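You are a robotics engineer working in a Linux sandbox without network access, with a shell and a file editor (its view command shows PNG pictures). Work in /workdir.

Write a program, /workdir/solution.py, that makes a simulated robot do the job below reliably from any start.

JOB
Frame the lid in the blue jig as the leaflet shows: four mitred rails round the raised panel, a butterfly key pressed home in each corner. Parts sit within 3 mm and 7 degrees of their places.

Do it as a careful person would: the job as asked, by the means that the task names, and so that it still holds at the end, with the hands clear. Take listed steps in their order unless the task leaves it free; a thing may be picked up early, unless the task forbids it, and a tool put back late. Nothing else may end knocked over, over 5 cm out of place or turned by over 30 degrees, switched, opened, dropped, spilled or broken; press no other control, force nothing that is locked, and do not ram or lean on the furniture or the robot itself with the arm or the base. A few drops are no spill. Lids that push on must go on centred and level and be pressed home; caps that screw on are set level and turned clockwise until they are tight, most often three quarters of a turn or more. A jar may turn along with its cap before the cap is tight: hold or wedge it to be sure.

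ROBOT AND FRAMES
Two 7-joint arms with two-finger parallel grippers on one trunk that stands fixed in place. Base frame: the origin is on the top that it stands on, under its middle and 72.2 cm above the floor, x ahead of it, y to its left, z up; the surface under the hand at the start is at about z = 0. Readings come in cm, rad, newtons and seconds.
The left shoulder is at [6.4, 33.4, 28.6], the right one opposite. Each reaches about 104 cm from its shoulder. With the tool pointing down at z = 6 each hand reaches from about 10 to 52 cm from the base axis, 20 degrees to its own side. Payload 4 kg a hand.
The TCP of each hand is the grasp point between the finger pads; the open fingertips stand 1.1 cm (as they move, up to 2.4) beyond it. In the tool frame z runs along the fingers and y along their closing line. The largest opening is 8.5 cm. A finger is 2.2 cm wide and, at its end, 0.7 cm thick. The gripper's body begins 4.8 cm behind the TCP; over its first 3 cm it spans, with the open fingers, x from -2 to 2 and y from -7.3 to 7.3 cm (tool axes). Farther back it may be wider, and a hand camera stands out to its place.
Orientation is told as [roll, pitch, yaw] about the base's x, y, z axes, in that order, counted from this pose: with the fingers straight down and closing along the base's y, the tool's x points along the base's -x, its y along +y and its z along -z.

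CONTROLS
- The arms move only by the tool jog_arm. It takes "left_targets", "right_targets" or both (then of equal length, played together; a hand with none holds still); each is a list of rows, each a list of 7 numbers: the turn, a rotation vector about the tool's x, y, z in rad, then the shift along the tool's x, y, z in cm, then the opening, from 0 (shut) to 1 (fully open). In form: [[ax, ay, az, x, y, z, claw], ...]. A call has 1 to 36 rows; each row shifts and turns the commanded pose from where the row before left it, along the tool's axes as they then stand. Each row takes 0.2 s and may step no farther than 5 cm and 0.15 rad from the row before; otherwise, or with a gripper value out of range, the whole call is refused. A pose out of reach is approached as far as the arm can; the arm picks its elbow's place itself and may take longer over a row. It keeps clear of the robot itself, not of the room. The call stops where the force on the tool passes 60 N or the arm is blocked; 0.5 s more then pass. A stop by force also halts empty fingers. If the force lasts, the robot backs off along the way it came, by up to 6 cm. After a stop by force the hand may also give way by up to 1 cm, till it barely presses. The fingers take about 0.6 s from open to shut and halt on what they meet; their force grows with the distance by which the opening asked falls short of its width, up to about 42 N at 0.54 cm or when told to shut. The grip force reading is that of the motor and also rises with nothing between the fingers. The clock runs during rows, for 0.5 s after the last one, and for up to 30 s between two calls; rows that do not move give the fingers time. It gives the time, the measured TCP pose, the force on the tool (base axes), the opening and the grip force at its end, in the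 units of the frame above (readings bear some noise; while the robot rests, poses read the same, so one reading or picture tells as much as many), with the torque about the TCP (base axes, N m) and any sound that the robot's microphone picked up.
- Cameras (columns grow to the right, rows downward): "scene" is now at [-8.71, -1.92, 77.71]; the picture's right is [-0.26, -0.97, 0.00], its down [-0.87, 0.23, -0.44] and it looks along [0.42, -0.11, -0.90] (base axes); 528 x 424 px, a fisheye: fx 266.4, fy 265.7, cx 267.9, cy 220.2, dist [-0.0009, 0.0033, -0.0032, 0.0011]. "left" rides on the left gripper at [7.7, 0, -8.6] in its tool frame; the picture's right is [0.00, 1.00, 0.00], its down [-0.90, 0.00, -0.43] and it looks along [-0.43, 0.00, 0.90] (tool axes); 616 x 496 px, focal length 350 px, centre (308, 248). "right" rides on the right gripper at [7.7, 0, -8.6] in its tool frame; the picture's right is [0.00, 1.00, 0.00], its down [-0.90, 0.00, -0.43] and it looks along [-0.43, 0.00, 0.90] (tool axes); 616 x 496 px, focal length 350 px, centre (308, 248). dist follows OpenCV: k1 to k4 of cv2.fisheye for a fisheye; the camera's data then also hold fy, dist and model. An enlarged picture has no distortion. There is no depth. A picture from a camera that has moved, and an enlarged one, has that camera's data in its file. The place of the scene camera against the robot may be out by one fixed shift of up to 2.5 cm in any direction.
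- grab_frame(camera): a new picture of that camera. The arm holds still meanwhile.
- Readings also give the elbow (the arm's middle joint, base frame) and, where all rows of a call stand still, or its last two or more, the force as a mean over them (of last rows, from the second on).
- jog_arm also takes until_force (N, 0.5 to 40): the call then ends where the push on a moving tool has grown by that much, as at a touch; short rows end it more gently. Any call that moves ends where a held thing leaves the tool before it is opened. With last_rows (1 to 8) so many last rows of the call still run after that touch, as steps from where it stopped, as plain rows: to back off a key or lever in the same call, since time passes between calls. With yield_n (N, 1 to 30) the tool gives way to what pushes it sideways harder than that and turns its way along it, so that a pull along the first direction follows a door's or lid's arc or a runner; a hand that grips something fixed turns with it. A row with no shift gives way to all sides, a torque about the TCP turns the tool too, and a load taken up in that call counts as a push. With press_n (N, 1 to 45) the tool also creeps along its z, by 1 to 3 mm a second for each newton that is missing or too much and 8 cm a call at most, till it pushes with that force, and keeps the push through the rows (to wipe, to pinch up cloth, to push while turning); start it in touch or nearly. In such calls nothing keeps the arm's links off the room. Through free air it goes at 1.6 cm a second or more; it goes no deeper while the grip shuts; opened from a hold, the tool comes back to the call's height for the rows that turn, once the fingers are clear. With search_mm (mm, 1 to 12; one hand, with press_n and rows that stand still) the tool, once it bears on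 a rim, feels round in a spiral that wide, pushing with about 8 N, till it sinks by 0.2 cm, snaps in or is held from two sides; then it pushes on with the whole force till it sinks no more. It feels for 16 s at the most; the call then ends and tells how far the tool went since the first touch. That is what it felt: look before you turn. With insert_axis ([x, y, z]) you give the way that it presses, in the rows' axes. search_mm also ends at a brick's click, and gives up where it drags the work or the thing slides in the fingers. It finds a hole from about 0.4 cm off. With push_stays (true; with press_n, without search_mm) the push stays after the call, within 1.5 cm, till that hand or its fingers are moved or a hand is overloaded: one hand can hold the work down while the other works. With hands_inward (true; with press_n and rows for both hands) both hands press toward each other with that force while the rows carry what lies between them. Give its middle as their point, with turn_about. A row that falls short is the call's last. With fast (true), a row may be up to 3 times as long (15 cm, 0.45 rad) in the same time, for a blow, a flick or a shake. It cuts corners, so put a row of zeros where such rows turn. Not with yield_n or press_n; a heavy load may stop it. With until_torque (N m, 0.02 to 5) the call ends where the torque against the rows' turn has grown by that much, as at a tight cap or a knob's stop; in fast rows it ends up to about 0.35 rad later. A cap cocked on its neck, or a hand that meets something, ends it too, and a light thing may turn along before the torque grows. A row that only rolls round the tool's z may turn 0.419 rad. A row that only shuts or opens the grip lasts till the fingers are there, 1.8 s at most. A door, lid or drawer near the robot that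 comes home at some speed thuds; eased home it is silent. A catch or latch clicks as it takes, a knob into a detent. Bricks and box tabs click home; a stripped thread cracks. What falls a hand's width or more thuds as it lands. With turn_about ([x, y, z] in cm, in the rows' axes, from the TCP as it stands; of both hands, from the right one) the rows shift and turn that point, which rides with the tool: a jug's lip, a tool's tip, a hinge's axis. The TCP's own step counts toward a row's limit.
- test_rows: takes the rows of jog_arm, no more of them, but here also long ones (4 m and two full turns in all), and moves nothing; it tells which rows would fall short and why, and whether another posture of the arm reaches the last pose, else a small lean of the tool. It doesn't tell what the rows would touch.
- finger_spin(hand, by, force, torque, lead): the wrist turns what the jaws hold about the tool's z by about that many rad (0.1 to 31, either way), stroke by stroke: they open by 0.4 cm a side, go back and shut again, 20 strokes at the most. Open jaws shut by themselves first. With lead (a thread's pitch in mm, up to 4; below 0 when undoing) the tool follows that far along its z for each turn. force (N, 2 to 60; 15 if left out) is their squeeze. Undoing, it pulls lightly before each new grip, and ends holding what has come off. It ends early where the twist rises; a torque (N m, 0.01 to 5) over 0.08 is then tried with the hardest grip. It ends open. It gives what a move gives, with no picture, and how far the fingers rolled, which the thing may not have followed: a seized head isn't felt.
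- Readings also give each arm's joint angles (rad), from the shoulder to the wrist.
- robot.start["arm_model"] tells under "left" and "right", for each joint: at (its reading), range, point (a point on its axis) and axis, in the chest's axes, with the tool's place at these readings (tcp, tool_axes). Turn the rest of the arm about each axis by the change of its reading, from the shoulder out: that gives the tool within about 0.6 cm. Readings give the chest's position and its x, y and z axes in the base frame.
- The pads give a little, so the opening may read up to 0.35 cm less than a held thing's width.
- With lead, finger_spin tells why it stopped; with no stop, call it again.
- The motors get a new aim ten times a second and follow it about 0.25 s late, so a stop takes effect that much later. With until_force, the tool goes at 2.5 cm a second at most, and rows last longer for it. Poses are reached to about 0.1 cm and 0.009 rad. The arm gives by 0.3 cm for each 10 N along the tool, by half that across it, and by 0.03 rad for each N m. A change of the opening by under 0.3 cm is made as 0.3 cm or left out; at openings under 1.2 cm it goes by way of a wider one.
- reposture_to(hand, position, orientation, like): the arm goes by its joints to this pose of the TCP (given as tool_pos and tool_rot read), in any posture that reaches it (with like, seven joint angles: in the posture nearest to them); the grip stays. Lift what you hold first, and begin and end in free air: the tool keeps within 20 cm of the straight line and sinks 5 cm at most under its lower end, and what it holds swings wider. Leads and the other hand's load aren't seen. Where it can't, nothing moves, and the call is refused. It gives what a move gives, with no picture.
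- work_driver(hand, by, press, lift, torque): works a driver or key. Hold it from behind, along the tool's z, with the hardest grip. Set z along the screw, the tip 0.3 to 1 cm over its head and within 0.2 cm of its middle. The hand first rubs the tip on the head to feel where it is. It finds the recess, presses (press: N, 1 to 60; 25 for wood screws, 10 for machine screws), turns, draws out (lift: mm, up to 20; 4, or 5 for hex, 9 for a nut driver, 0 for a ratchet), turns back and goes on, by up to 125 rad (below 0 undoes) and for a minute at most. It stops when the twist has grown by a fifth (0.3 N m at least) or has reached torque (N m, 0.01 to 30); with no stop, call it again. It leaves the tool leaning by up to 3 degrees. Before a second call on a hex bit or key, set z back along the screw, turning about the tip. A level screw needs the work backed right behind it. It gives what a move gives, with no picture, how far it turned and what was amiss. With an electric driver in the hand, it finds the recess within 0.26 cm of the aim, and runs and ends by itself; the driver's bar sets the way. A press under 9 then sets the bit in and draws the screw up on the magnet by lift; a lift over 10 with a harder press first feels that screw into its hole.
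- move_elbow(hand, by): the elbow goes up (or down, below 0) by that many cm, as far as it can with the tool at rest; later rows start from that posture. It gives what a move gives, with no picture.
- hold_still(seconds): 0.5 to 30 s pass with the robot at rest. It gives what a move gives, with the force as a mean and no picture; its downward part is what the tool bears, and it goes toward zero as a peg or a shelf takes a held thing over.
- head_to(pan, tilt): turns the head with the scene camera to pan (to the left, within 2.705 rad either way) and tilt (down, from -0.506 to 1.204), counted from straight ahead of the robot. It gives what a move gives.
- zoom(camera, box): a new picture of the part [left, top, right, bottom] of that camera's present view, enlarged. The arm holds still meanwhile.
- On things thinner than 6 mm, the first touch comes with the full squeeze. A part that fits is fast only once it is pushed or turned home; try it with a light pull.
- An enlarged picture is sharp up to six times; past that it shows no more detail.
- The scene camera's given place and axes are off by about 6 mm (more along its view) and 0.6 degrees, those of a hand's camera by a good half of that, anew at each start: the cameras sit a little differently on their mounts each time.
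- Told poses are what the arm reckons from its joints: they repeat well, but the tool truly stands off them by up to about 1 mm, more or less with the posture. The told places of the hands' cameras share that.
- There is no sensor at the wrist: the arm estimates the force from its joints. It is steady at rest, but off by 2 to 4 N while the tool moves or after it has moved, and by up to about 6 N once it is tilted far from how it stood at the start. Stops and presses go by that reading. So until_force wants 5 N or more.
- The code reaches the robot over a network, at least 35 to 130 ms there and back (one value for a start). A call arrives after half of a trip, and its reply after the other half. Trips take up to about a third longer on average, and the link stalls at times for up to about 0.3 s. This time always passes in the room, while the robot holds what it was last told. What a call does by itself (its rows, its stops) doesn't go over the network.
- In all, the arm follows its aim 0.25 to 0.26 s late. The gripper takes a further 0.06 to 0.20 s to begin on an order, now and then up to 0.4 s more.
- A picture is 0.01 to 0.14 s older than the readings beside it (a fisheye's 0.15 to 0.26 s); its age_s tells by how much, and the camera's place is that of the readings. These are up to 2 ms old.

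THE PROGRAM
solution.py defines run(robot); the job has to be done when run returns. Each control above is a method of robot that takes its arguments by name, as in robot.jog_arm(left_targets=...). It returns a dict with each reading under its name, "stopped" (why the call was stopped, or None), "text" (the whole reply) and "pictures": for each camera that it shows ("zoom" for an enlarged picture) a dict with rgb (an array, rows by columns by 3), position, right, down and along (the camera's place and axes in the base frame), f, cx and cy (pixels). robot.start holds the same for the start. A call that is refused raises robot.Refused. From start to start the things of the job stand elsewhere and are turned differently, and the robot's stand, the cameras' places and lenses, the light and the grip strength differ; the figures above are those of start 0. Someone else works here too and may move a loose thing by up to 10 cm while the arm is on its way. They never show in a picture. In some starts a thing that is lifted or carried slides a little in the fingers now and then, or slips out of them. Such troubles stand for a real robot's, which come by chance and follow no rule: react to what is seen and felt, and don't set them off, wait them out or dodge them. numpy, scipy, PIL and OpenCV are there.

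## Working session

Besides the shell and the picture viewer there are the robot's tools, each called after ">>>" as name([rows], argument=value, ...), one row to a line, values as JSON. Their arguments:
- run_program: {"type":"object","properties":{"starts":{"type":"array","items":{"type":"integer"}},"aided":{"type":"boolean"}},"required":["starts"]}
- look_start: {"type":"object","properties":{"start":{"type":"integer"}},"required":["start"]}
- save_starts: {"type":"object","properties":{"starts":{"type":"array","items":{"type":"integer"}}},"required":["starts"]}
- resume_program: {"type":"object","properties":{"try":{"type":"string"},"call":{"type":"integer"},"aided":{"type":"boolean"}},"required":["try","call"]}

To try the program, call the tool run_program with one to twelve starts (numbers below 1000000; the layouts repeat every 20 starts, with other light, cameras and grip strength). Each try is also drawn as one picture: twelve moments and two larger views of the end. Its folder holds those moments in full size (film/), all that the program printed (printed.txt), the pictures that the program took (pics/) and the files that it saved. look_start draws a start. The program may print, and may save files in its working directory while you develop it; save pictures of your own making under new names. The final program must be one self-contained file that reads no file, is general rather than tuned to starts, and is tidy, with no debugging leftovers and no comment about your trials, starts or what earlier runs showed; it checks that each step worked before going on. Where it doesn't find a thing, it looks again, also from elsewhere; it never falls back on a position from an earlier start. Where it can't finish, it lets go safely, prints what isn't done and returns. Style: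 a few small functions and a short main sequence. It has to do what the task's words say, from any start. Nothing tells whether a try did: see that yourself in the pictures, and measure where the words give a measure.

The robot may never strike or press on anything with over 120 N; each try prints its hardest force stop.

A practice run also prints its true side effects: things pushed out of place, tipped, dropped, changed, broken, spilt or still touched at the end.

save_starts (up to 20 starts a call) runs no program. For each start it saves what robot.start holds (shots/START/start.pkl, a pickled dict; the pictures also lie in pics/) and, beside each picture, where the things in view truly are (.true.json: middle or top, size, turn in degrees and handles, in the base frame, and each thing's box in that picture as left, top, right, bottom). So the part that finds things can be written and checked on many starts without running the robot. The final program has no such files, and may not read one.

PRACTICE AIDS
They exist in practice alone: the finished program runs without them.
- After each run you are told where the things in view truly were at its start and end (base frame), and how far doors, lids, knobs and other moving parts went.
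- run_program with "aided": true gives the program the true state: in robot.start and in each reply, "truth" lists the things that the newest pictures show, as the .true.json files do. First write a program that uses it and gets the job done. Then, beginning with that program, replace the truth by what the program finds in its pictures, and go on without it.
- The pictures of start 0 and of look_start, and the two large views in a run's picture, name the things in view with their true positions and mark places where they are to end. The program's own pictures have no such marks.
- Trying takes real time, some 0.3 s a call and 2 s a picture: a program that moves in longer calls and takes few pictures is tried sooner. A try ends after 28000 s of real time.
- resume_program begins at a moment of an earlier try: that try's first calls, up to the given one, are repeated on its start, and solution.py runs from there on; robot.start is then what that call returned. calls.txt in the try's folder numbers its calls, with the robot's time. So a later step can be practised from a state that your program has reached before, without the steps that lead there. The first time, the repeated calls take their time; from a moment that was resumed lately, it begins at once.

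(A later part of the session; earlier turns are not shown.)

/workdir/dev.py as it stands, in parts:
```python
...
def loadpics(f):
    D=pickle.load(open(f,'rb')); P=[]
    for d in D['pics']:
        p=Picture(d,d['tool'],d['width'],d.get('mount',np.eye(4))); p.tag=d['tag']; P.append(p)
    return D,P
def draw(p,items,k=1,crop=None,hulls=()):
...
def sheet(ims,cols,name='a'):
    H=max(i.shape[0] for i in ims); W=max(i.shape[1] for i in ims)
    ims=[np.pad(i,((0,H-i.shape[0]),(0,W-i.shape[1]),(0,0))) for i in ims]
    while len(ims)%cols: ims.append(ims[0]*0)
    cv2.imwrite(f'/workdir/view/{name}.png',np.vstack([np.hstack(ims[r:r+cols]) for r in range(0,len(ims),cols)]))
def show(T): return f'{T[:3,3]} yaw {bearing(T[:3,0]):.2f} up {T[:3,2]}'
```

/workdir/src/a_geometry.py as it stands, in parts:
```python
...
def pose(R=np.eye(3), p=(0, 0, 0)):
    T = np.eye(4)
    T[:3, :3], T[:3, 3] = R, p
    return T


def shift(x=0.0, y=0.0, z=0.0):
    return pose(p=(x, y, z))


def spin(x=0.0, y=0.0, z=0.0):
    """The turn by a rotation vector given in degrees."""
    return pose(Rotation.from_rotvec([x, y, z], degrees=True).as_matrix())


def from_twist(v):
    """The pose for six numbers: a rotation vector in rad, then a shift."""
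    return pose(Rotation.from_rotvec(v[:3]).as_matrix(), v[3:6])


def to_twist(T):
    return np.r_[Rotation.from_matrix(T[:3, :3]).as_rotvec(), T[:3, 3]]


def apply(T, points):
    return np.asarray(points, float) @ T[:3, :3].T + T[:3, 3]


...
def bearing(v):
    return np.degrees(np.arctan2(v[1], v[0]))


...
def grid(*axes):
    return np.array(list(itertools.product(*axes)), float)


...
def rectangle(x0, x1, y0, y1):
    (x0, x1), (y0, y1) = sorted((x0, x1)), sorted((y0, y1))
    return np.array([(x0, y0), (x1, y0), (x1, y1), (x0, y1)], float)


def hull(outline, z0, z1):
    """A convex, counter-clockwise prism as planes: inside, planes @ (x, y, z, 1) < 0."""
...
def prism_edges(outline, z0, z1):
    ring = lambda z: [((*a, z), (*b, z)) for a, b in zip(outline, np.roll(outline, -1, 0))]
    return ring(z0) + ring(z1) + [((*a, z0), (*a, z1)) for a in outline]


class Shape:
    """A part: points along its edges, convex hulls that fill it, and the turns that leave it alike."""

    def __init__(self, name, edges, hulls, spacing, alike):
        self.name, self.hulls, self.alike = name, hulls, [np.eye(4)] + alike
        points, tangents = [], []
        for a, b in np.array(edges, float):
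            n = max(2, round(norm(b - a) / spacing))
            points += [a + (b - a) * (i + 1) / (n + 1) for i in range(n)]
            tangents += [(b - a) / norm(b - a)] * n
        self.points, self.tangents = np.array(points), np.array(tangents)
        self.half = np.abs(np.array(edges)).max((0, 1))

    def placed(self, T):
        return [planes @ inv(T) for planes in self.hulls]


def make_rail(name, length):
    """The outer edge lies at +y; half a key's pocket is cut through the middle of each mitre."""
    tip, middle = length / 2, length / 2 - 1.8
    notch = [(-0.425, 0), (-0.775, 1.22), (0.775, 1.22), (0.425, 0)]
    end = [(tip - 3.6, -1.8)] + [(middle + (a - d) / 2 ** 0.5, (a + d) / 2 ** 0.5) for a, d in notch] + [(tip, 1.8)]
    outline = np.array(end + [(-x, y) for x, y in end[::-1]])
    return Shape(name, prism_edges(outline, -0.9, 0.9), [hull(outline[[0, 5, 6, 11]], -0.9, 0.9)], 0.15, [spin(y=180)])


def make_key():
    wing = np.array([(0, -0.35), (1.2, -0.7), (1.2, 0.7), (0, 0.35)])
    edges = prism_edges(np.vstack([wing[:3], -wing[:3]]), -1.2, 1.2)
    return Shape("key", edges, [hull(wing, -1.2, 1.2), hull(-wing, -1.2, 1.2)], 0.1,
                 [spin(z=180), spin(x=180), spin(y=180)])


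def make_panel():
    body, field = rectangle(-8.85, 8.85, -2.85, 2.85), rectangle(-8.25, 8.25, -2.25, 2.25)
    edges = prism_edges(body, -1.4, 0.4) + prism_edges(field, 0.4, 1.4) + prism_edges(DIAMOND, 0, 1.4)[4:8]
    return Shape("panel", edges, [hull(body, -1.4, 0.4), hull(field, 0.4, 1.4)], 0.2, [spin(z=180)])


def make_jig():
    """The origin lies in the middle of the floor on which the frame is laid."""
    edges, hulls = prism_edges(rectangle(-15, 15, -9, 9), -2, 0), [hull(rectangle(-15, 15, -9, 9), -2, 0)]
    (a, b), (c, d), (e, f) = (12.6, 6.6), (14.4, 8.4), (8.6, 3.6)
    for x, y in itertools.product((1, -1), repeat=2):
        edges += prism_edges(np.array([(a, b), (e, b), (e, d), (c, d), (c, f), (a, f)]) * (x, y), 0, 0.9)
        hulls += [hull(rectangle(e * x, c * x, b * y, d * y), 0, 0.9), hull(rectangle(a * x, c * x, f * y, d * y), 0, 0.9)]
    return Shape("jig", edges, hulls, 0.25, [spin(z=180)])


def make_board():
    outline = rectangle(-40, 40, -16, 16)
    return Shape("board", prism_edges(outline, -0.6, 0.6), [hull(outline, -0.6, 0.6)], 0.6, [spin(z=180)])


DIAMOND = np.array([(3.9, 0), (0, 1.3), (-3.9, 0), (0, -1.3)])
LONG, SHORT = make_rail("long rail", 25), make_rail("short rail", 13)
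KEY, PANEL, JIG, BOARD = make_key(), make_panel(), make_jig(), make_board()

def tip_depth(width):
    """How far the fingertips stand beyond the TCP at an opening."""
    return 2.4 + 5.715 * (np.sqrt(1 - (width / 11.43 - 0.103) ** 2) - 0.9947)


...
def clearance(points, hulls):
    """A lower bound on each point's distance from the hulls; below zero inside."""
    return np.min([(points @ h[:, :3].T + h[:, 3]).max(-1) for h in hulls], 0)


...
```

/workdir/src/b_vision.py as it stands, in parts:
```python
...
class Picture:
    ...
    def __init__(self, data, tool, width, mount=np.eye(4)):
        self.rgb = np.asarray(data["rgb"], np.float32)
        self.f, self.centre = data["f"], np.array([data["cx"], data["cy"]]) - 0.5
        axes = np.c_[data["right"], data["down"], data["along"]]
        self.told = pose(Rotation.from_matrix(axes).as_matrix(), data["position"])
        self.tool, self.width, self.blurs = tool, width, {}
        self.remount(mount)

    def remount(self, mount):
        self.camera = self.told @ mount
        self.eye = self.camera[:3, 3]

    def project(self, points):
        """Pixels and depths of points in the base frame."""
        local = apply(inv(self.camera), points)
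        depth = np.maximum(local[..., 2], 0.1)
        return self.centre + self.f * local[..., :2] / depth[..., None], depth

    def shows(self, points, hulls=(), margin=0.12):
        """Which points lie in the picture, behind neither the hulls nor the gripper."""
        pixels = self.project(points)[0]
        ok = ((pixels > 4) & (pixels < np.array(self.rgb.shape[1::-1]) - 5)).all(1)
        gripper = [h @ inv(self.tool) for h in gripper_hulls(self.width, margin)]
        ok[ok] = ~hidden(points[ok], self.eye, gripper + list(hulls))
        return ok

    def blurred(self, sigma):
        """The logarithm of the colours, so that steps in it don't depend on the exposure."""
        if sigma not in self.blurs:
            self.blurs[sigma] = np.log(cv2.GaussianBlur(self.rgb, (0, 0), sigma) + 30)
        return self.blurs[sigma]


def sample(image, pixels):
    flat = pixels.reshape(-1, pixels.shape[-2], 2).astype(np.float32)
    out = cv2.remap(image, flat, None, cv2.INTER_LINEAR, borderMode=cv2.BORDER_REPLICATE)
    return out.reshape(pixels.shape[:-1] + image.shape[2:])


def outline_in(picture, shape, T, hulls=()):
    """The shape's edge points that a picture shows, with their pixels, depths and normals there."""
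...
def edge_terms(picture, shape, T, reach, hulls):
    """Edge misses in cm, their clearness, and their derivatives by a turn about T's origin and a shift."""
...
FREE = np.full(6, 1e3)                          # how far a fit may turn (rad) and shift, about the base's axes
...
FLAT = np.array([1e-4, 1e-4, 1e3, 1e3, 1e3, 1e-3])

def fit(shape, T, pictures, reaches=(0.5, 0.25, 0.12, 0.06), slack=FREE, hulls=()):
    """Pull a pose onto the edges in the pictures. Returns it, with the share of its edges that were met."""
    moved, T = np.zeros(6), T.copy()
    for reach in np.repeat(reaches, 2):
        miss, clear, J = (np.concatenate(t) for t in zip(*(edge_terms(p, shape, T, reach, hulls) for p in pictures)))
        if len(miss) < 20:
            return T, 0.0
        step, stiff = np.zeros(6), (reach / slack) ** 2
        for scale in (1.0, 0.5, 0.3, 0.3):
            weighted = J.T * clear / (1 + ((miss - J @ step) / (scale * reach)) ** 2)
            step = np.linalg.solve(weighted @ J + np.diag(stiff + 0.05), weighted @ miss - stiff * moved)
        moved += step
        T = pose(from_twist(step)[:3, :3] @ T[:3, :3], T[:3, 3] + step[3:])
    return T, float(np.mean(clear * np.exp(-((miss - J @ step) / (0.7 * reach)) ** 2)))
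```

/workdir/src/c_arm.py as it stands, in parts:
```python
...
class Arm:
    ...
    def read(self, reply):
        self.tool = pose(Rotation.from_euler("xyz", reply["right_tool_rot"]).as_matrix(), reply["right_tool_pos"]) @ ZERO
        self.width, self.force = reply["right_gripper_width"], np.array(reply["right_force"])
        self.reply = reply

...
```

View /workdir/view/a.png

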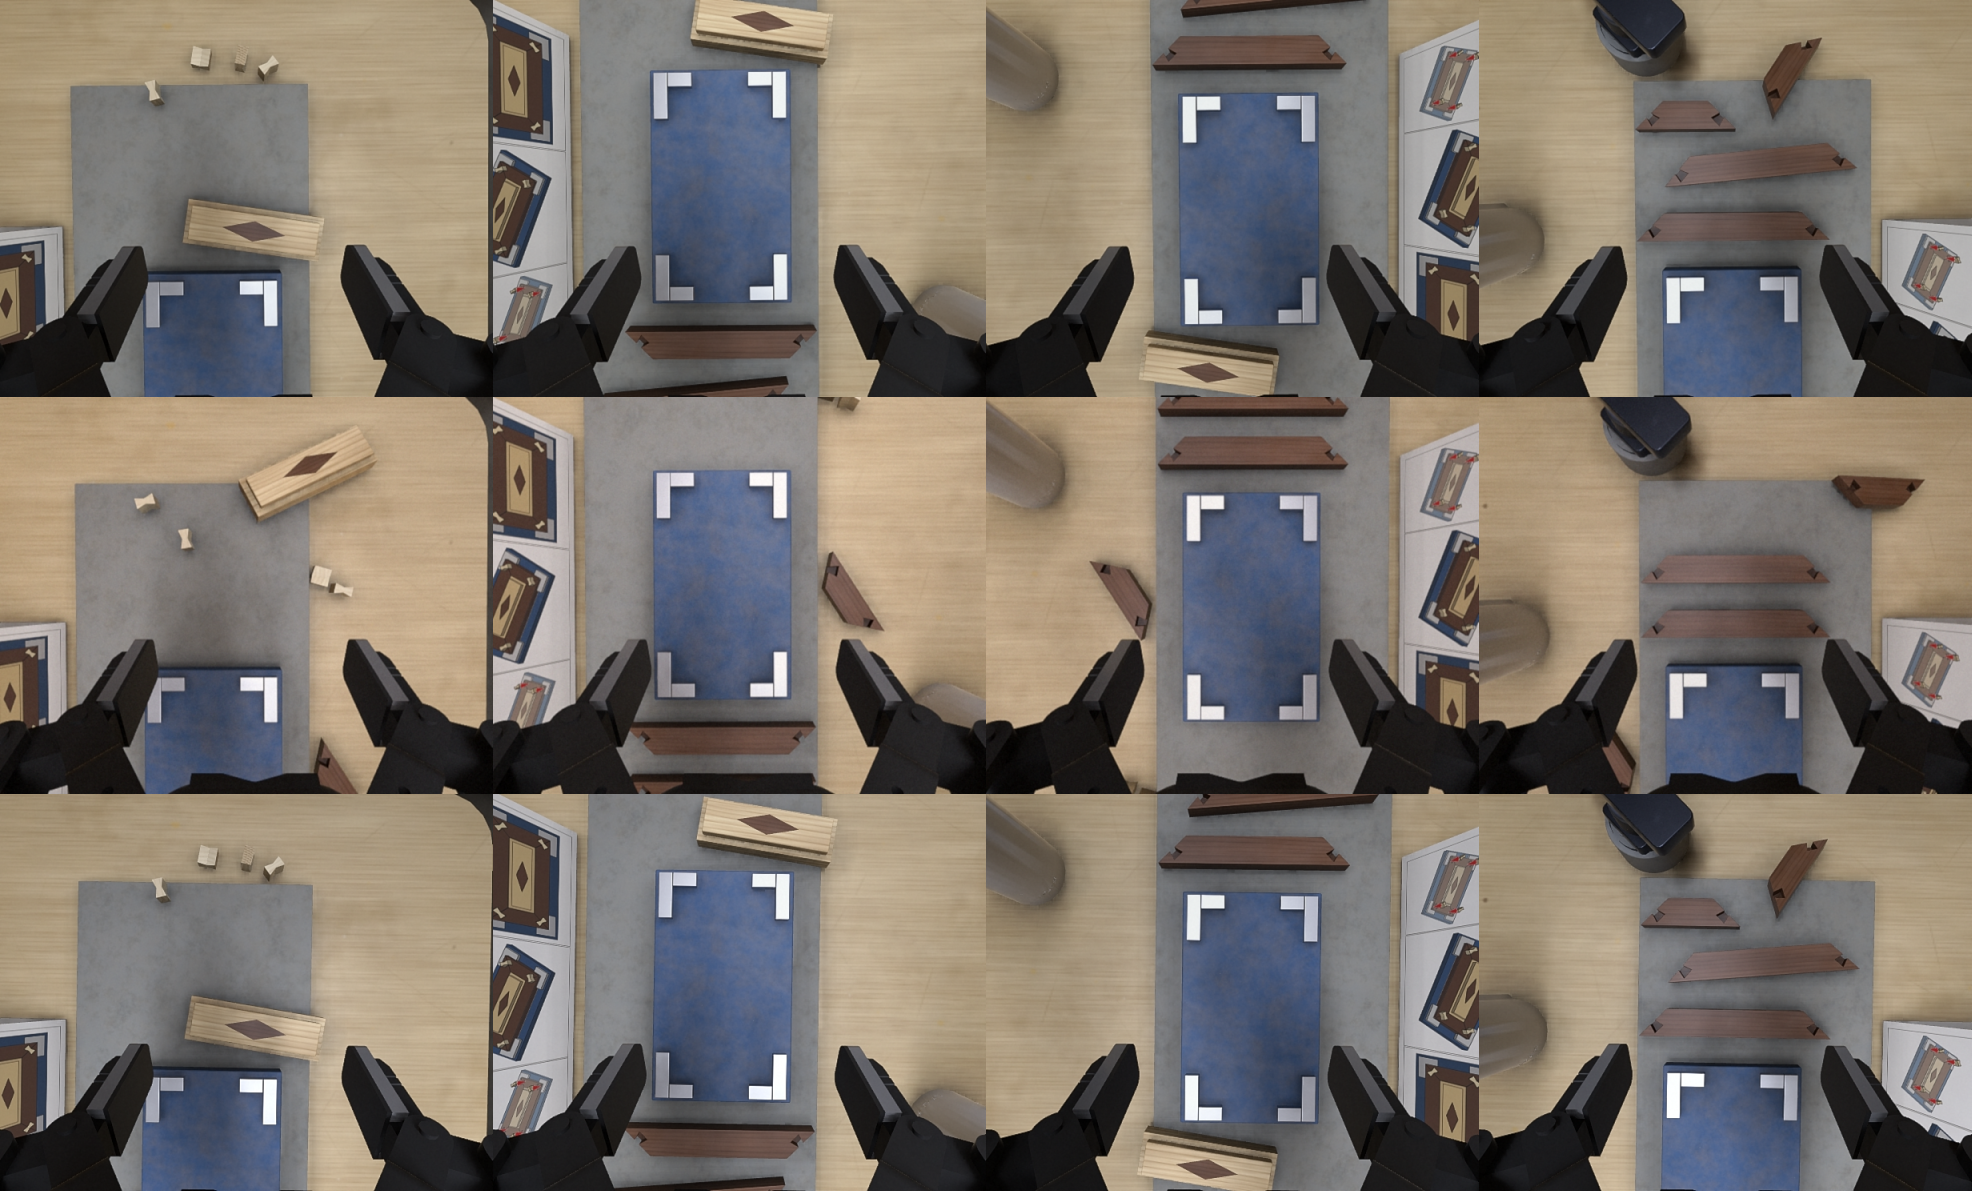

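View /workdir/view/leaf_a.png

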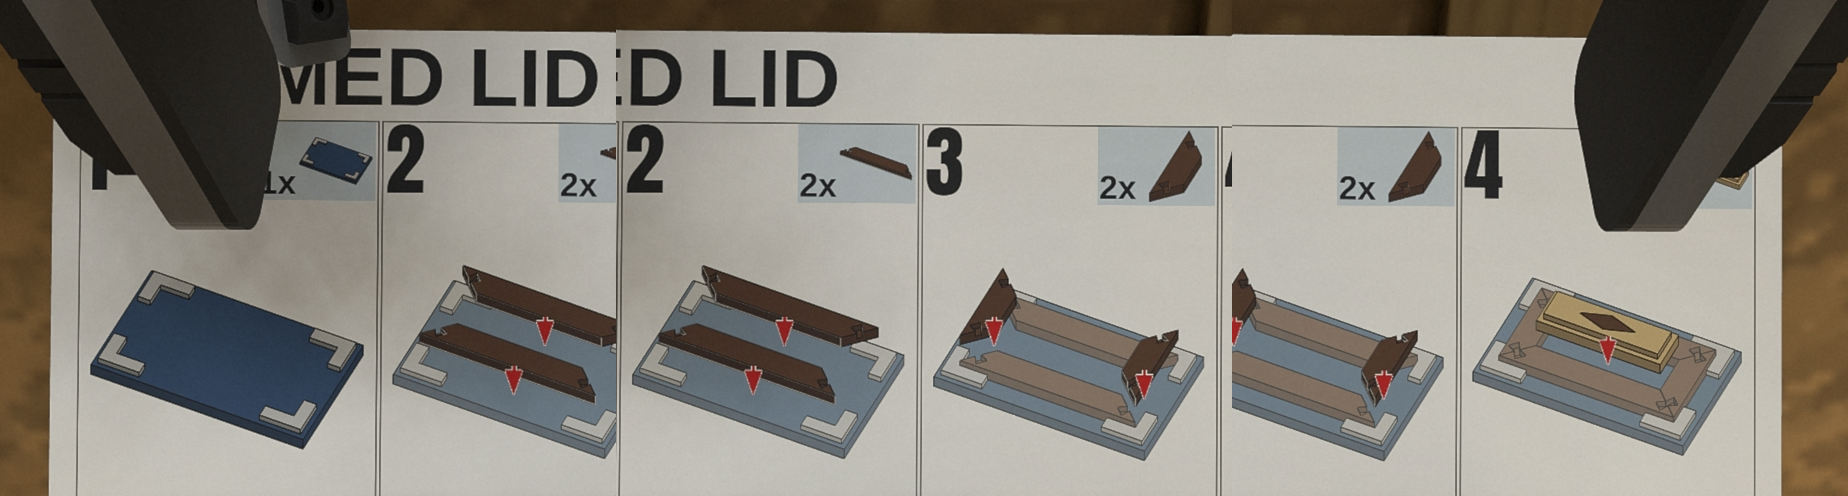

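```bash
cd /workdir && python - <<'E'
import re
s=open('src/a_geometry.py').read()
s=s.replace('''    body, field = rectangle(-8.85, 8.85, -2.85, 2.85), rectangle(-8.25, 8.25, -2.25, 2.25)''','''    body, field = rectangle(-8.85, 8.85, -2.85, 2.85), rectangle(-8.05, 8.05, -2.05, 2.05)''')
s=s.replace('''    edges, hulls = prism_edges(rectangle(-15, 15, -9, 9), -2, 0), [hull(rectangle(-15, 15, -9, 9), -2, 0)]
    (a, b), (c, d), (e, f) = (12.6, 6.6), (14.4, 8.4), (8.6, 3.6)''','''    base = rectangle(-15, 15, -9, 9)
    edges, hulls = prism_edges(base, -2, 0)[4:8], [hull(base, -2, 0)]
    (a, b), (c, d), (e, f) = (12.56, 6.56), (14.3, 8.3), (8.53, 3.53)''')
s=s.replace('''(c, f), (a, f)]) * (x, y), 0, 0.9)
''','''(c, f), (a, f)]) * (x, y), 0, 0.9)[6:12]
''')
s=s.replace("DIAMOND = np.array([(3.9, 0), (0, 1.3), (-3.9, 0), (0, -1.3)])","DIAMOND = np.array([(3.93, 0), (0, 1.28), (-3.93, 0), (0, -1.28)])")
open('src/a_geometry.py','w').write(s)
E
cat > t2.py <<'E'
from dev import *
for s in (7,20,1,3,6,9,12,16,17,19,27):
    D,P=loadpics(f'data/s{s}.pkl'); tr=D['truth']
    out={}
    for p in [p for p in P if p.tag=='survey']:
        L=np.log(cv2.GaussianBlur(p.rgb,(0,0),1.2)+10)
        def add(k,pts):
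            pts=np.array(pts,float); ok=p.shows(pts,margin=.6)
            if ok.any():
                c=sample(L,p.project(pts[ok])[0][None])[0]; out.setdefault(k,[]).extend(np.c_[c[:,0]-c[:,1],c[:,2]-c[:,1],c[:,1]])
        for t in tr:
            T=shift(*t['centre'])@spin(z=t['yaw']); n=t['name']
            if 'jig' in n: add('jig',apply(T,grid(np.linspace(-10,10,9),[-4,0,4],[.5])))
            if 'rail' in n: add('rail',apply(T,grid([-2,0,2],[0],[.9])))
            if 'panel' in n: add('panel',apply(T,grid([-6,-5,5,6],[-1,1],[1.4]))); add('dia',apply(T,grid([-1,0,1],[0],[1.4])))
            if 'key' in n: add('key',apply(T,[[0,0,t['foot_top_z'][1]-t['centre'][2]]]))
            if 'board' in n: add('board',apply(T,grid(np.linspace(-38,38,20),[-15,-13,13,15],[.6]))); add('desk',apply(T,grid(np.linspace(-38,38,20),[-25,-22],[-.6])))
    b=np.median(out['board'],0)
    print(s,'board',b.round(2),' '.join(f"{k} {(np.median(v,0)-b).round(2)}" for k,v in out.items() if k!='board'))
    print('     rail a',np.percentile(np.array(out['rail'])[:,0]-b[0],[5,95]).round(2),'desk a',np.percentile(np.array(out['desk'])[:,0]-b[0],[15,85]).round(2))
E
python t2.py
```

```text
7 board [-0.01 -0.01  4.9 ] jig [-0.14  0.25 -0.3 ] panel [ 0.12 -0.18  0.36] dia [ 0.21 -0.08 -0.37] key [ 0.09 -0.15  0.25] desk [ 0.1  -0.17  0.25] rail [ 0.22 -0.08 -0.39]
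     rail a [0.19 0.32] desk a [0.1  0.11]
20 board [-0.03  0.04  5.03] panel [ 0.11 -0.18  0.34] dia [ 0.2  -0.07 -0.34] key [ 0.07 -0.12  0.41] desk [ 0.11 -0.18  0.23] jig [-0.15  0.25 -0.2 ] rail [ 0.21 -0.07 -0.33]
     rail a [0.14 0.33] desk a [0.1  0.12]
1 board [ 0.01 -0.01  4.87] jig [-0.14  0.25 -0.03] panel [ 0.1  -0.17  0.5 ] dia [ 0.19 -0.06 -0.14] key [ 0.05 -0.1   0.53] desk [ 0.1  -0.17  0.3 ] rail [ 0.22 -0.09 -0.23]
     rail a [0.15 0.26] desk a [0.1  0.11]
3 board [ 0.08 -0.07  4.97] panel [ 0.09 -0.18  0.27] dia [ 0.2  -0.06 -0.36] key [ 0.04 -0.1   0.26] desk [ 0.08 -0.17  0.27] jig [-0.14  0.25 -0.25] rail [ 0.22 -0.1  -0.43]
     rail a [0.16 0.34] desk a [0.07 0.1 ]
6 board [ 0.04 -0.06  4.93] panel [ 0.12 -0.18  0.35] dia [ 0.25 -0.18 -0.37] key [ 0.07 -0.12  0.05] desk [ 0.1  -0.18  0.29] jig [-0.14  0.25 -0.21] rail [ 0.2  -0.06 -0.26]
     rail a [0.16 0.3 ] desk a [0.1  0.11]
9 board [ 0.03 -0.01  4.89] jig [-0.14  0.25 -0.3 ] panel [ 0.11 -0.18  0.36] dia [ 0.21 -0.08 -0.35] key [ 0.06 -0.11  0.43] desk [ 0.1  -0.18  0.24] rail [ 0.25 -0.12 -0.33]
     rail a [0.16 0.3 ] desk a [0.1  0.11]
12 board [ 0.03 -0.03  4.83] jig [-0.14  0.26 -0.18] panel [ 0.11 -0.17  0.37] dia [ 0.2  -0.06 -0.3 ] key [ 0.06 -0.1   0.42] desk [ 0.1  -0.19  0.24] rail [ 0.23 -0.1  -0.38]
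     rail a [0.15 0.29] desk a [0.1  0.11]
16 board [ 0.04 -0.03  4.96] panel [ 0.12 -0.19  0.27] dia [ 0.24 -0.11 -0.49] key [ 0.05 -0.1   0.37] desk [ 0.1  -0.17  0.27] jig [-0.16  0.26 -0.29] rail [ 0.21 -0.08 -0.31]
     rail a [0.17 0.34] desk a [0.1  0.11]
17 board [ 0.02 -0.01  4.92] panel [ 0.12 -0.19  0.32] dia [ 0.3  -0.19 -0.56] key [ 0.07 -0.11  0.4 ] desk [ 0.11 -0.17  0.24] jig [-0.14  0.26 -0.3 ] rail [ 0.23 -0.09 -0.41]
     rail a [0.17 0.34] desk a [0.1  0.11]
19 board [ 0.03 -0.01  5.12] jig [-0.14  0.24 -0.14] panel [ 0.05 -0.16  0.37] key [ 0.03 -0.08  0.39] desk [ 0.1  -0.18  0.2 ] dia [ 0.27 -0.12 -0.41] rail [ 0.22 -0.09 -0.31]
     rail a [0.15 0.34] desk a [0.09 0.11]
27 board [-0.01  0.01  4.9 ] panel [ 0.11 -0.18  0.36] dia [ 0.19 -0.08 -0.37] key [ 0.08 -0.15  0.23] desk [ 0.1  -0.17  0.25] jig [-0.14  0.25 -0.3 ] rail [ 0.21 -0.07 -0.42]
     rail a [0.18 0.32] desk a [0.09 0.11]
```

```bash
cd /workdir && cat > t2.py <<'E'
from dev import *
ims=[]
for s in (20,1,3,6,9,12,16,17,19,27):
    D,P=loadpics(f'data/s{s}.pkl'); tr=D['truth']
    for p in P:
        if p.tag.startswith('key') and p.tag.endswith('z'):
            t=tr[int(p.tag[3:-1])]
            ims.append(cv2.resize(draw(p,[],1,(t['centre'],130)),None,fx=.9,fy=.9,interpolation=cv2.INTER_AREA))
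print(len(ims)); sheet(ims,8)
E
python t2.py
```

```text
26
```

View /workdir/view/a.png

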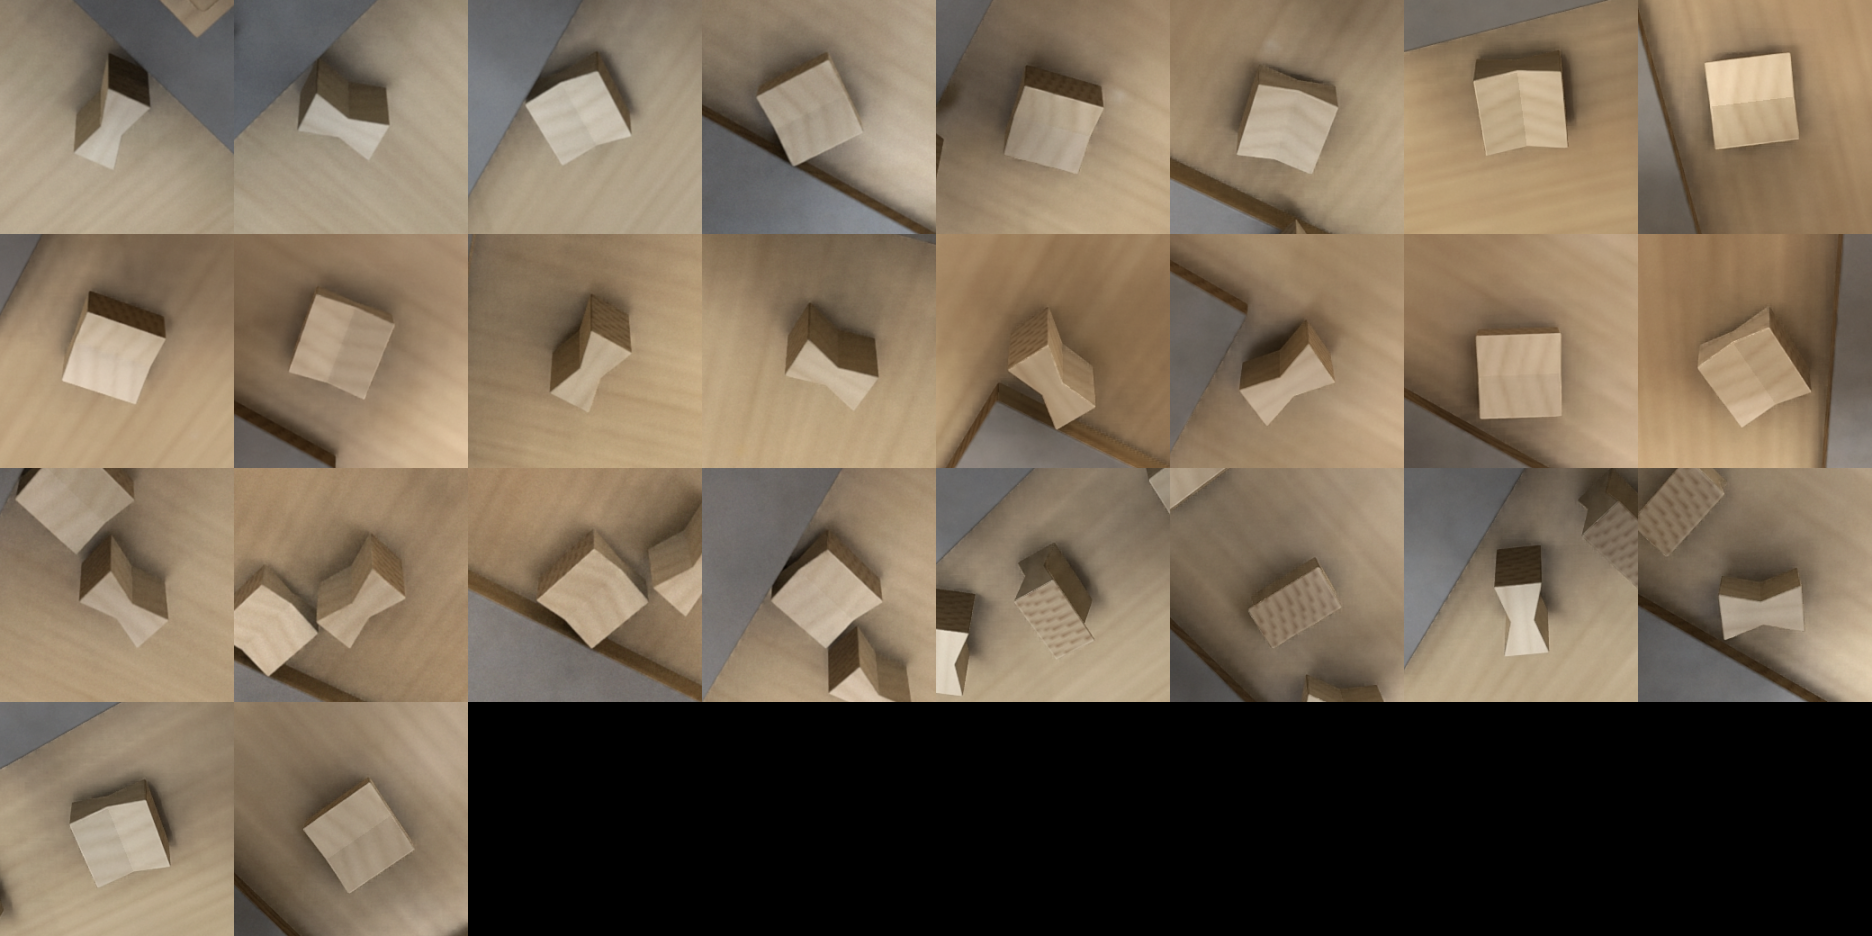

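```bash
cd /workdir && python - <<'E'
s=open('src/b_vision.py').read()
s=s.replace('''        self.tool, self.width, self.blurs = tool, width, {}
        self.remount(mount)
''','''        self.tool, self.width, self.blurs = tool, width, {}
        self.remount(mount)
''')
s+='''

def calibrate(pictures, things):
    """Correct the camera's mount so that things of known height lie in the same place from all sides."""
    mount, poses = np.eye(4), [thing.T for thing in things]
    stiff = 0.05 + (0.1 / np.r_[np.full(6, 1e3), np.tile(FLAT, len(things))]) ** 2
    for reach in np.repeat((1.2, 0.6, 0.3, 0.15, 0.08), 3):
        terms = []
        for picture, (i, thing) in itertools.product(pictures, enumerate(things)):
            picture.remount(mount)
            miss, clear, J = edge_terms(picture, thing.shape, poses[i], reach, ())
            turn, R = J[:, :3] + np.cross(poses[i][:3, 3] - picture.eye, J[:, 3:]), picture.camera[:3, :3]
            terms.append((miss, clear, np.hstack([-turn @ R, -J[:, 3:] @ R] + [J * (k == i) for k in range(len(things))])))
        step = robust_step(*map(np.concatenate, zip(*terms)), reach, stiff, 0)
        mount = mount @ from_twist(step[:6])
        poses = [nudged(T, v) for T, v in zip(poses, step[6:].reshape(-1, 6))]
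    for picture in pictures:
        picture.remount(mount)
    for thing, T in zip(things, poses):
        thing.T = T
    return mount


def edge_maps(picture, blur):
    """For eight directions, how clear an edge with that normal is at each pixel."""
    down, right = np.gradient(picture.blurred(max(0.7, blur / 2)), axis=(0, 1))
    slopes = [norm(right * np.cos(a) + down * np.sin(a), axis=2) for a in np.arange(8) * np.pi / 8]
    maps = [(slopes[i] - slopes[i - 4]).clip(0) ** 2 for i in range(8)]
    return np.array([cv2.GaussianBlur(m / (m + (0.04 / max(1.4, blur)) ** 2), (0, 0), blur / 2) for m in maps])


def search(shape, guesses, pictures, span, step, slack, hulls=()):
    """Slide each guess over the table, fit the most promising ones and return the best with its quality."""
    ticks = np.arange(-span, span + 1e-6, step)
    shifts, ranked = grid(ticks, ticks, [0]), []
    maps = [edge_maps(p, step * p.f / norm(guesses[0][:3, 3] - p.eye)) for p in pictures]
    for T in guesses:
        total = np.zeros(len(shifts))
        for picture, strength in zip(pictures, maps):
            _, pixels, _, normals = (values[::2] for values in outline_in(picture, shape, T, hulls))
            moves = picture.project(T[:3, 3] + shifts)[0] - picture.project(T[:3, 3])[0]
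            u, v = np.clip(pixels + moves[:, None] + 0.5, 0, np.array(strength.shape[:0:-1]) - 1).astype(int).T
            direction = np.round(bearing(normals.T) / 22.5).astype(int) % 8
            total += (strength[direction[:, None], v, u] - 0.25).sum(0)
        ranked.append((total.max(), shift(*shifts[total.argmax()]) @ T))
    ranked.sort(key=lambda entry: -entry[0])
    fits = [fit(shape, T, pictures, (2 * step, step, 0.1, 0.07), slack, hulls) for _, T in ranked[:8]]
    return max(fits, key=lambda f: (f[1] - 0.25) * sum(len(outline_in(p, shape, f[0], hulls)[0]) for p in pictures))
'''
old=s[s.index("def fit(shape"):s.index("def calibrate")]
new='''def robust_step(miss, clear, J, reach, stiff, moved):
    """The least-squares step, with stray edges weighed down and springs that pull back what has `moved`."""
    step = np.zeros(J.shape[1])
    for scale in (1.0, 0.5, 0.3, 0.3):
        weighted = J.T * clear / (1 + ((miss - J @ step) / (scale * reach)) ** 2)
        step = np.linalg.solve(weighted @ J + np.diag(stiff + 0.05), weighted @ miss - stiff * moved)
    return step


def nudged(T, step):
    return pose(from_twist(step)[:3, :3] @ T[:3, :3], T[:3, 3] + step[3:])


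def fit(shape, T, pictures, reaches=(0.5, 0.25, 0.12, 0.06), slack=FREE, hulls=()):
    """Pull a pose onto the edges in the pictures. Returns it, with the share of its edges that were met."""
    moved = np.zeros(6)
    for reach in np.repeat(reaches, 2):
        miss, clear, J = map(np.concatenate, zip(*(edge_terms(p, shape, T, reach, hulls) for p in pictures)))
        if len(miss) < 20:
            return T, 0.0
        step = robust_step(miss, clear, J, reach, (reach / slack) ** 2, moved)
        T, moved = nudged(T, step), moved + step
    return T, float(np.mean(clear * np.exp(-((miss - J @ step) / (0.7 * reach)) ** 2)))


'''
s=s.replace(old,new)
open('src/b_vision.py','w').write(s)

s=open('src/a_geometry.py').read()
s=s.replace('''    def __init__(self, name, edges, hulls, spacing, alike):
        self.name, self.hulls, self.alike = name, hulls, [np.eye(4)] + alike''','''    def __init__(self, name, outline, edges, hulls, spacing, alike):
        self.name, self.outline, self.hulls, self.alike = name, outline, hulls, [np.eye(4)] + alike''')
s=s.replace('''    return Shape(name, prism_edges(outline, -0.9, 0.9), [hull(outline[[0, 5, 6, 11]], -0.9, 0.9)], 0.15, [spin(y=180)])''','''    corners = outline[[0, 5, 6, 11]]
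    return Shape(name, corners, prism_edges(outline, -0.9, 0.9), [hull(corners, -0.9, 0.9)], 0.15, [spin(y=180)])''')
s=s.replace('''    edges = prism_edges(np.vstack([wing[:3], -wing[:3]]), -1.2, 1.2)
    return Shape("key", edges, [hull''','''    outline = np.vstack([wing[:3], -wing[:3]])
    return Shape("key", outline, prism_edges(outline, -1.2, 1.2), [hull''')
s=s.replace('Shape("panel", edges','Shape("panel", DIAMOND, edges').replace('Shape("jig", edges','Shape("jig", base, edges').replace('Shape("board", prism_edges(outline, -0.6, 0.6)','Shape("board", outline, prism_edges(outline, -0.6, 0.6)[4:8]')
s=s.replace('''def tip_depth(width):''','''class Thing:
    def __init__(self, shape, T):
        self.shape, self.T = shape, T

    @property
    def at(self):
        return self.T[:3, 3]


def solids(things):
    return [h for thing in things for h in thing.shape.placed(thing.T)]


def tip_depth(width):''')
open('src/a_geometry.py','w').write(s)
E
cat > src/d_finding.py <<'E'


# ---------------------------------------------------------------- finding things on the table

CELL = 0.25
CELLS = grid(np.arange(-10, 95, CELL), np.arange(-85, 35, CELL), [2.6]).reshape(420, 480, 3)


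def chart(pictures):
    """Maps of the table from above: how red, how blue, and how unlike its surroundings each cell is."""
    total, weights = np.zeros(CELLS.shape), np.full(CELLS.shape[:2], 1e-9)
    for picture in pictures:
        seen = picture.shows(CELLS.reshape(-1, 3), margin=0.7).reshape(weights.shape)
        colour = picture.blurred(1.0)
        ground = np.log(cv2.medianBlur(picture.rgb.astype(np.uint8), 51) + 30.0)
        features = np.dstack([colour @ (1, -1.6, 0.6), colour @ (-1, 0, 1), norm(colour - ground, axis=2)])
        weight = seen * ((picture.eye[2] - 2.6) / norm(CELLS - picture.eye, axis=2)) ** 12
        total += weight[..., None] * sample(features.astype(np.float32), picture.project(CELLS)[0])
        weights += weight
    red, blue, odd = np.where(weights > 1e-8, total.transpose(2, 0, 1) / weights, np.nan)
    return red - np.nanmedian(red), blue - np.nanpercentile(blue, 25), odd


def locate(layer, shape, band, depth=np.inf):
    """Where the shape's outline best parts the layer's ones from its minus ones: a score and a pose."""
    reach = np.ceil((norm(shape.half) + band) / CELL)
    ticks, best = np.arange(-reach, reach + 1) * CELL, (-np.inf, None)
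    layer = np.nan_to_num(layer).clip(-1, 1).astype(np.float32)
    for yaw in range(0, 360, 4):
        outside = clearance(grid(ticks, ticks, [0]), [hull(shape.outline, -99, 99) @ spin(z=-yaw)]).reshape(len(ticks), -1)
        inner, outer = (outside < 0) & (outside > -depth), (outside > 0) & (outside < band)
        kernel = (inner / inner.sum() - outer / outer.sum()).astype(np.float32) / 2
        score = cv2.filter2D(layer, -1, kernel, borderType=cv2.BORDER_CONSTANT)
        if score.max() > best[0]:
            best = score.max(), shift(*CELLS.reshape(-1, 3)[score.argmax(), :2]) @ spin(z=yaw)
    return best


def near(things, margin):
    """The cells within a margin of the things' footprints."""
    mask = np.zeros(CELLS.shape[:2], np.uint8)
    for thing in things:
        cells = (apply(thing.T, thing.shape.points)[:, :2] - CELLS[0, 0, :2]) / CELL
        cv2.fillConvexPoly(mask, cv2.convexHull(cells[:, ::-1].round().astype(np.int32)), 1)
    return ndimage.distance_transform_edt(1 - mask) * CELL <= margin if things else mask > 0
E
cat > t3.py <<'E'
from dev import *
ims=[]
for s in (7,20,1,3,6,9,12,16,17,19,27):
    D,P=loadpics(f'data/s{s}.pkl'); tr=D['truth']; S=[p for p in P if p.tag=='survey']
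    t0=time.time(); red,blue,odd=chart(S); t1=time.time()
    sc,T=locate((blue-.4)*10,JIG,1.5); jig=Thing(JIG,shift(z=3.2)@T)
    sb,T=locate((blue-.12)*20,BOARD,1.5,2.5); board=Thing(BOARD,shift(z=.6)@T); t2=time.time()
    print(s,round(t1-t0,1),round(t2-t1,1),round(sc,2),show(jig.T),round(sb,2),show(board.T))
    M=calibrate([p for p in P if p.tag in('survey','jig')],[jig])
    Tb,q=fit(BOARD,board.T,S,(1.5,.7,.3,.15),FLAT,solids([jig]))
    print('    ',to_twist(M),show(jig.T),[(t['centre'],t['yaw']) for t in tr if 'jig' in t['name']],round(time.time()-t2,1)); print('    ',show(Tb),round(q,2),[(t['centre'],t['yaw']) for t in tr if 'board' in t['name']])
    if s in(7,17,19): ims+=[np.repeat(np.nan_to_num(x*k+o).clip(0,255).astype(np.uint8)[::-1,::-1,None],3,2) for x,k,o in((red,800,60),(blue,300,60),(odd,800,0))]
sheet(ims,3)
E
python t3.py
```

```text
7 0.6 6.0 0.74 [ 40.75 -24.5    3.2 ] yaw 136.00 up [0. 0. 1.] 0.7 [ 42.5 -23.    0.6] yaw 136.00 up [0. 0. 1.]
     [-0.006 -0.     0.012  0.16  -0.077 -0.015] [ 40.689 -24.567   3.196] yaw 134.91 up [-0.  0.  1.] [([40.7, -24.4, 2.7], -45.0)] 0.6
     [ 42.844 -22.422   0.6  ] yaw 134.98 up [-0. -0.  1.] 0.72 [([42.8, -22.3, 0.6], -45.0)]
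20 0.5 6.3 0.73 [ 37.5 -26.5   3.2] yaw 36.00 up [0. 0. 1.] 0.68 [ 38.75 -26.25   0.6 ] yaw 136.00 up [0. 0. 1.]
     [-0.     0.     0.01   0.206  0.418 -0.52 ] [ 37.372 -26.478   3.197] yaw 32.01 up [ 0.    -0.001  1.   ] [([37.4, -26.5, 2.7], -148.0)] 0.5
     [ 39.208 -25.761   0.6  ] yaw 135.04 up [-0. -0.  1.] 0.61 [([39.2, -25.8, 0.6], -45.0)]
1 0.5 6.0 0.76 [ 33.5 -31.5   3.2] yaw 136.00 up [0. 0. 1.] 0.64 [ 35.75 -29.75   0.6 ] yaw 136.00 up [0. 0. 1.]
     [ 0.003 -0.003  0.003  0.175  0.112 -0.076] [ 33.475 -31.519   3.2  ] yaw 134.84 up [-0. -0.  1.] [([33.6, -31.5, 2.7], -45.0)] 0.5
     [ 35.603 -29.393   0.6  ] yaw 134.97 up [ 0. -0.  1.] 0.7 [([35.7, -29.4, 0.6], -45.0)]
3 0.5 6.6 0.73 [ 39.  -24.5   3.2] yaw 44.00 up [0. 0. 1.] 0.72 [ 46.  -26.    0.6] yaw 136.00 up [0. 0. 1.]
     [-0.004  0.    -0.004  0.335 -0.05   0.454] [ 39.025 -24.804   3.192] yaw 44.03 up [-0.001 -0.001  1.   ] [([39.1, -24.8, 2.6], 44.0)] 0.5
     [ 46.255 -25.879   0.6  ] yaw 134.86 up [-0. -0.  1.] 0.61 [([46.3, -25.8, 0.6], -45.0)]
6 0.5 5.8 0.65 [ 39.25 -22.5    3.2 ] yaw 36.00 up [0. 0. 1.] 0.7 [ 42.75 -22.25   0.6 ] yaw 136.00 up [0. 0. 1.]
     [ 0.     0.004 -0.002 -0.062  0.225  1.127] [ 39.143 -22.795   3.198] yaw 45.89 up [-0.  0.  1.] [([39.1, -22.8, 2.7], 46.0)] 0.5
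     [ 42.834 -22.225   0.6  ] yaw 135.09 up [ 0. -0.  1.] 0.74 [([42.8, -22.3, 0.6], -45.0)]
9 0.5 6.5 0.71 [ 40.75 -24.25   3.2 ] yaw 136.00 up [0. 0. 1.] 0.72 [ 42.5  -22.75   0.6 ] yaw 136.00 up [0. 0. 1.]
     [-0.002  0.003 -0.005  0.284  0.014  0.251] [ 40.732 -24.423   3.19 ] yaw 134.95 up [-0.  0.  1.] [([40.7, -24.4, 2.7], -45.0)] 0.5
     [ 42.86 -22.31   0.6 ] yaw 134.97 up [-0. -0.  1.] 0.72 [([42.8, -22.3, 0.6], -45.0)]
12 0.5 6.7 0.81 [ 43.   -31.25   3.2 ] yaw 172.00 up [0. 0. 1.] 0.55 [ 39.   -25.75   0.6 ] yaw 136.00 up [0. 0. 1.]
     [-0.    -0.005 -0.004  0.007 -0.167 -0.248] [ 43.074 -31.217   3.192] yaw 172.68 up [-0.001 -0.     1.   ] [([42.9, -31.3, 2.7], -7.0)] 0.5
     [ 39.525 -25.73    0.6  ] yaw 135.07 up [ 0. -0.  1.] 0.64 [([39.2, -25.8, 0.6], -45.0)]
16 0.5 6.8 0.71 [ 42.25 -24.     3.2 ] yaw 8.00 up [0. 0. 1.] 0.66 [ 42.   -22.25   0.6 ] yaw 136.00 up [0. 0. 1.]
     [ 0.005  0.003 -0.001  0.041 -0.475  0.438] [ 42.067 -24.242   3.2  ] yaw 8.22 up [-0. -0.  1.] [([42.1, -24.2, 2.7], 8.0)] 0.5
     [ 42.72  -22.359   0.6  ] yaw 134.96 up [-0. -0.  1.] 0.77 [([42.8, -22.3, 0.6], -45.0)]
17 0.4 6.5 0.78 [ 40.75 -24.5    3.2 ] yaw 136.00 up [0. 0. 1.] 0.55 [ 42.5 -23.    0.6] yaw 136.00 up [0. 0. 1.]
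     [ 0.003  0.002  0.002 -0.238  0.122 -0.557] [ 40.674 -24.322   3.192] yaw 135.08 up [-0.  0.  1.] [([40.7, -24.4, 2.7], -45.0)] 0.5
     [ 42.841 -22.216   0.6  ] yaw 135.05 up [-0. -0.  1.] 0.67 [([42.8, -22.3, 0.6], -45.0)]
19 0.5 6.5 0.73 [ 37.25 -28.     3.2 ] yaw 132.00 up [0. 0. 1.] 0.58 [ 39.25 -26.25   0.6 ] yaw 136.00 up [0. 0. 1.]
     [ 0.001 -0.005 -0.    -0.154  0.039 -0.222] [ 37.215 -27.958   3.194] yaw 135.01 up [-0. -0.  1.] [([37.1, -27.9, 2.7], -45.0)] 0.6
     [ 39.358 -25.874   0.6  ] yaw 135.00 up [-0.  0.  1.] 0.72 [([39.2, -25.8, 0.6], -45.0)]
27 0.5 6.2 0.8 [ 40.5  -24.25   3.2 ] yaw 132.00 up [0. 0. 1.] 0.49 [ 42.75 -23.     0.6 ] yaw 136.00 up [0. 0. 1.]
     [ 0.006 -0.003 -0.012 -0.015 -0.185 -0.327] [ 40.567 -24.388   3.195] yaw 134.96 up [ 0. -0.  1.] [([40.7, -24.4, 2.7], -45.0)] 0.5
     [ 42.697 -22.308   0.6  ] yaw 134.97 up [ 0. -0.  1.] 0.74 [([42.8, -22.3, 0.6], -45.0)]
```

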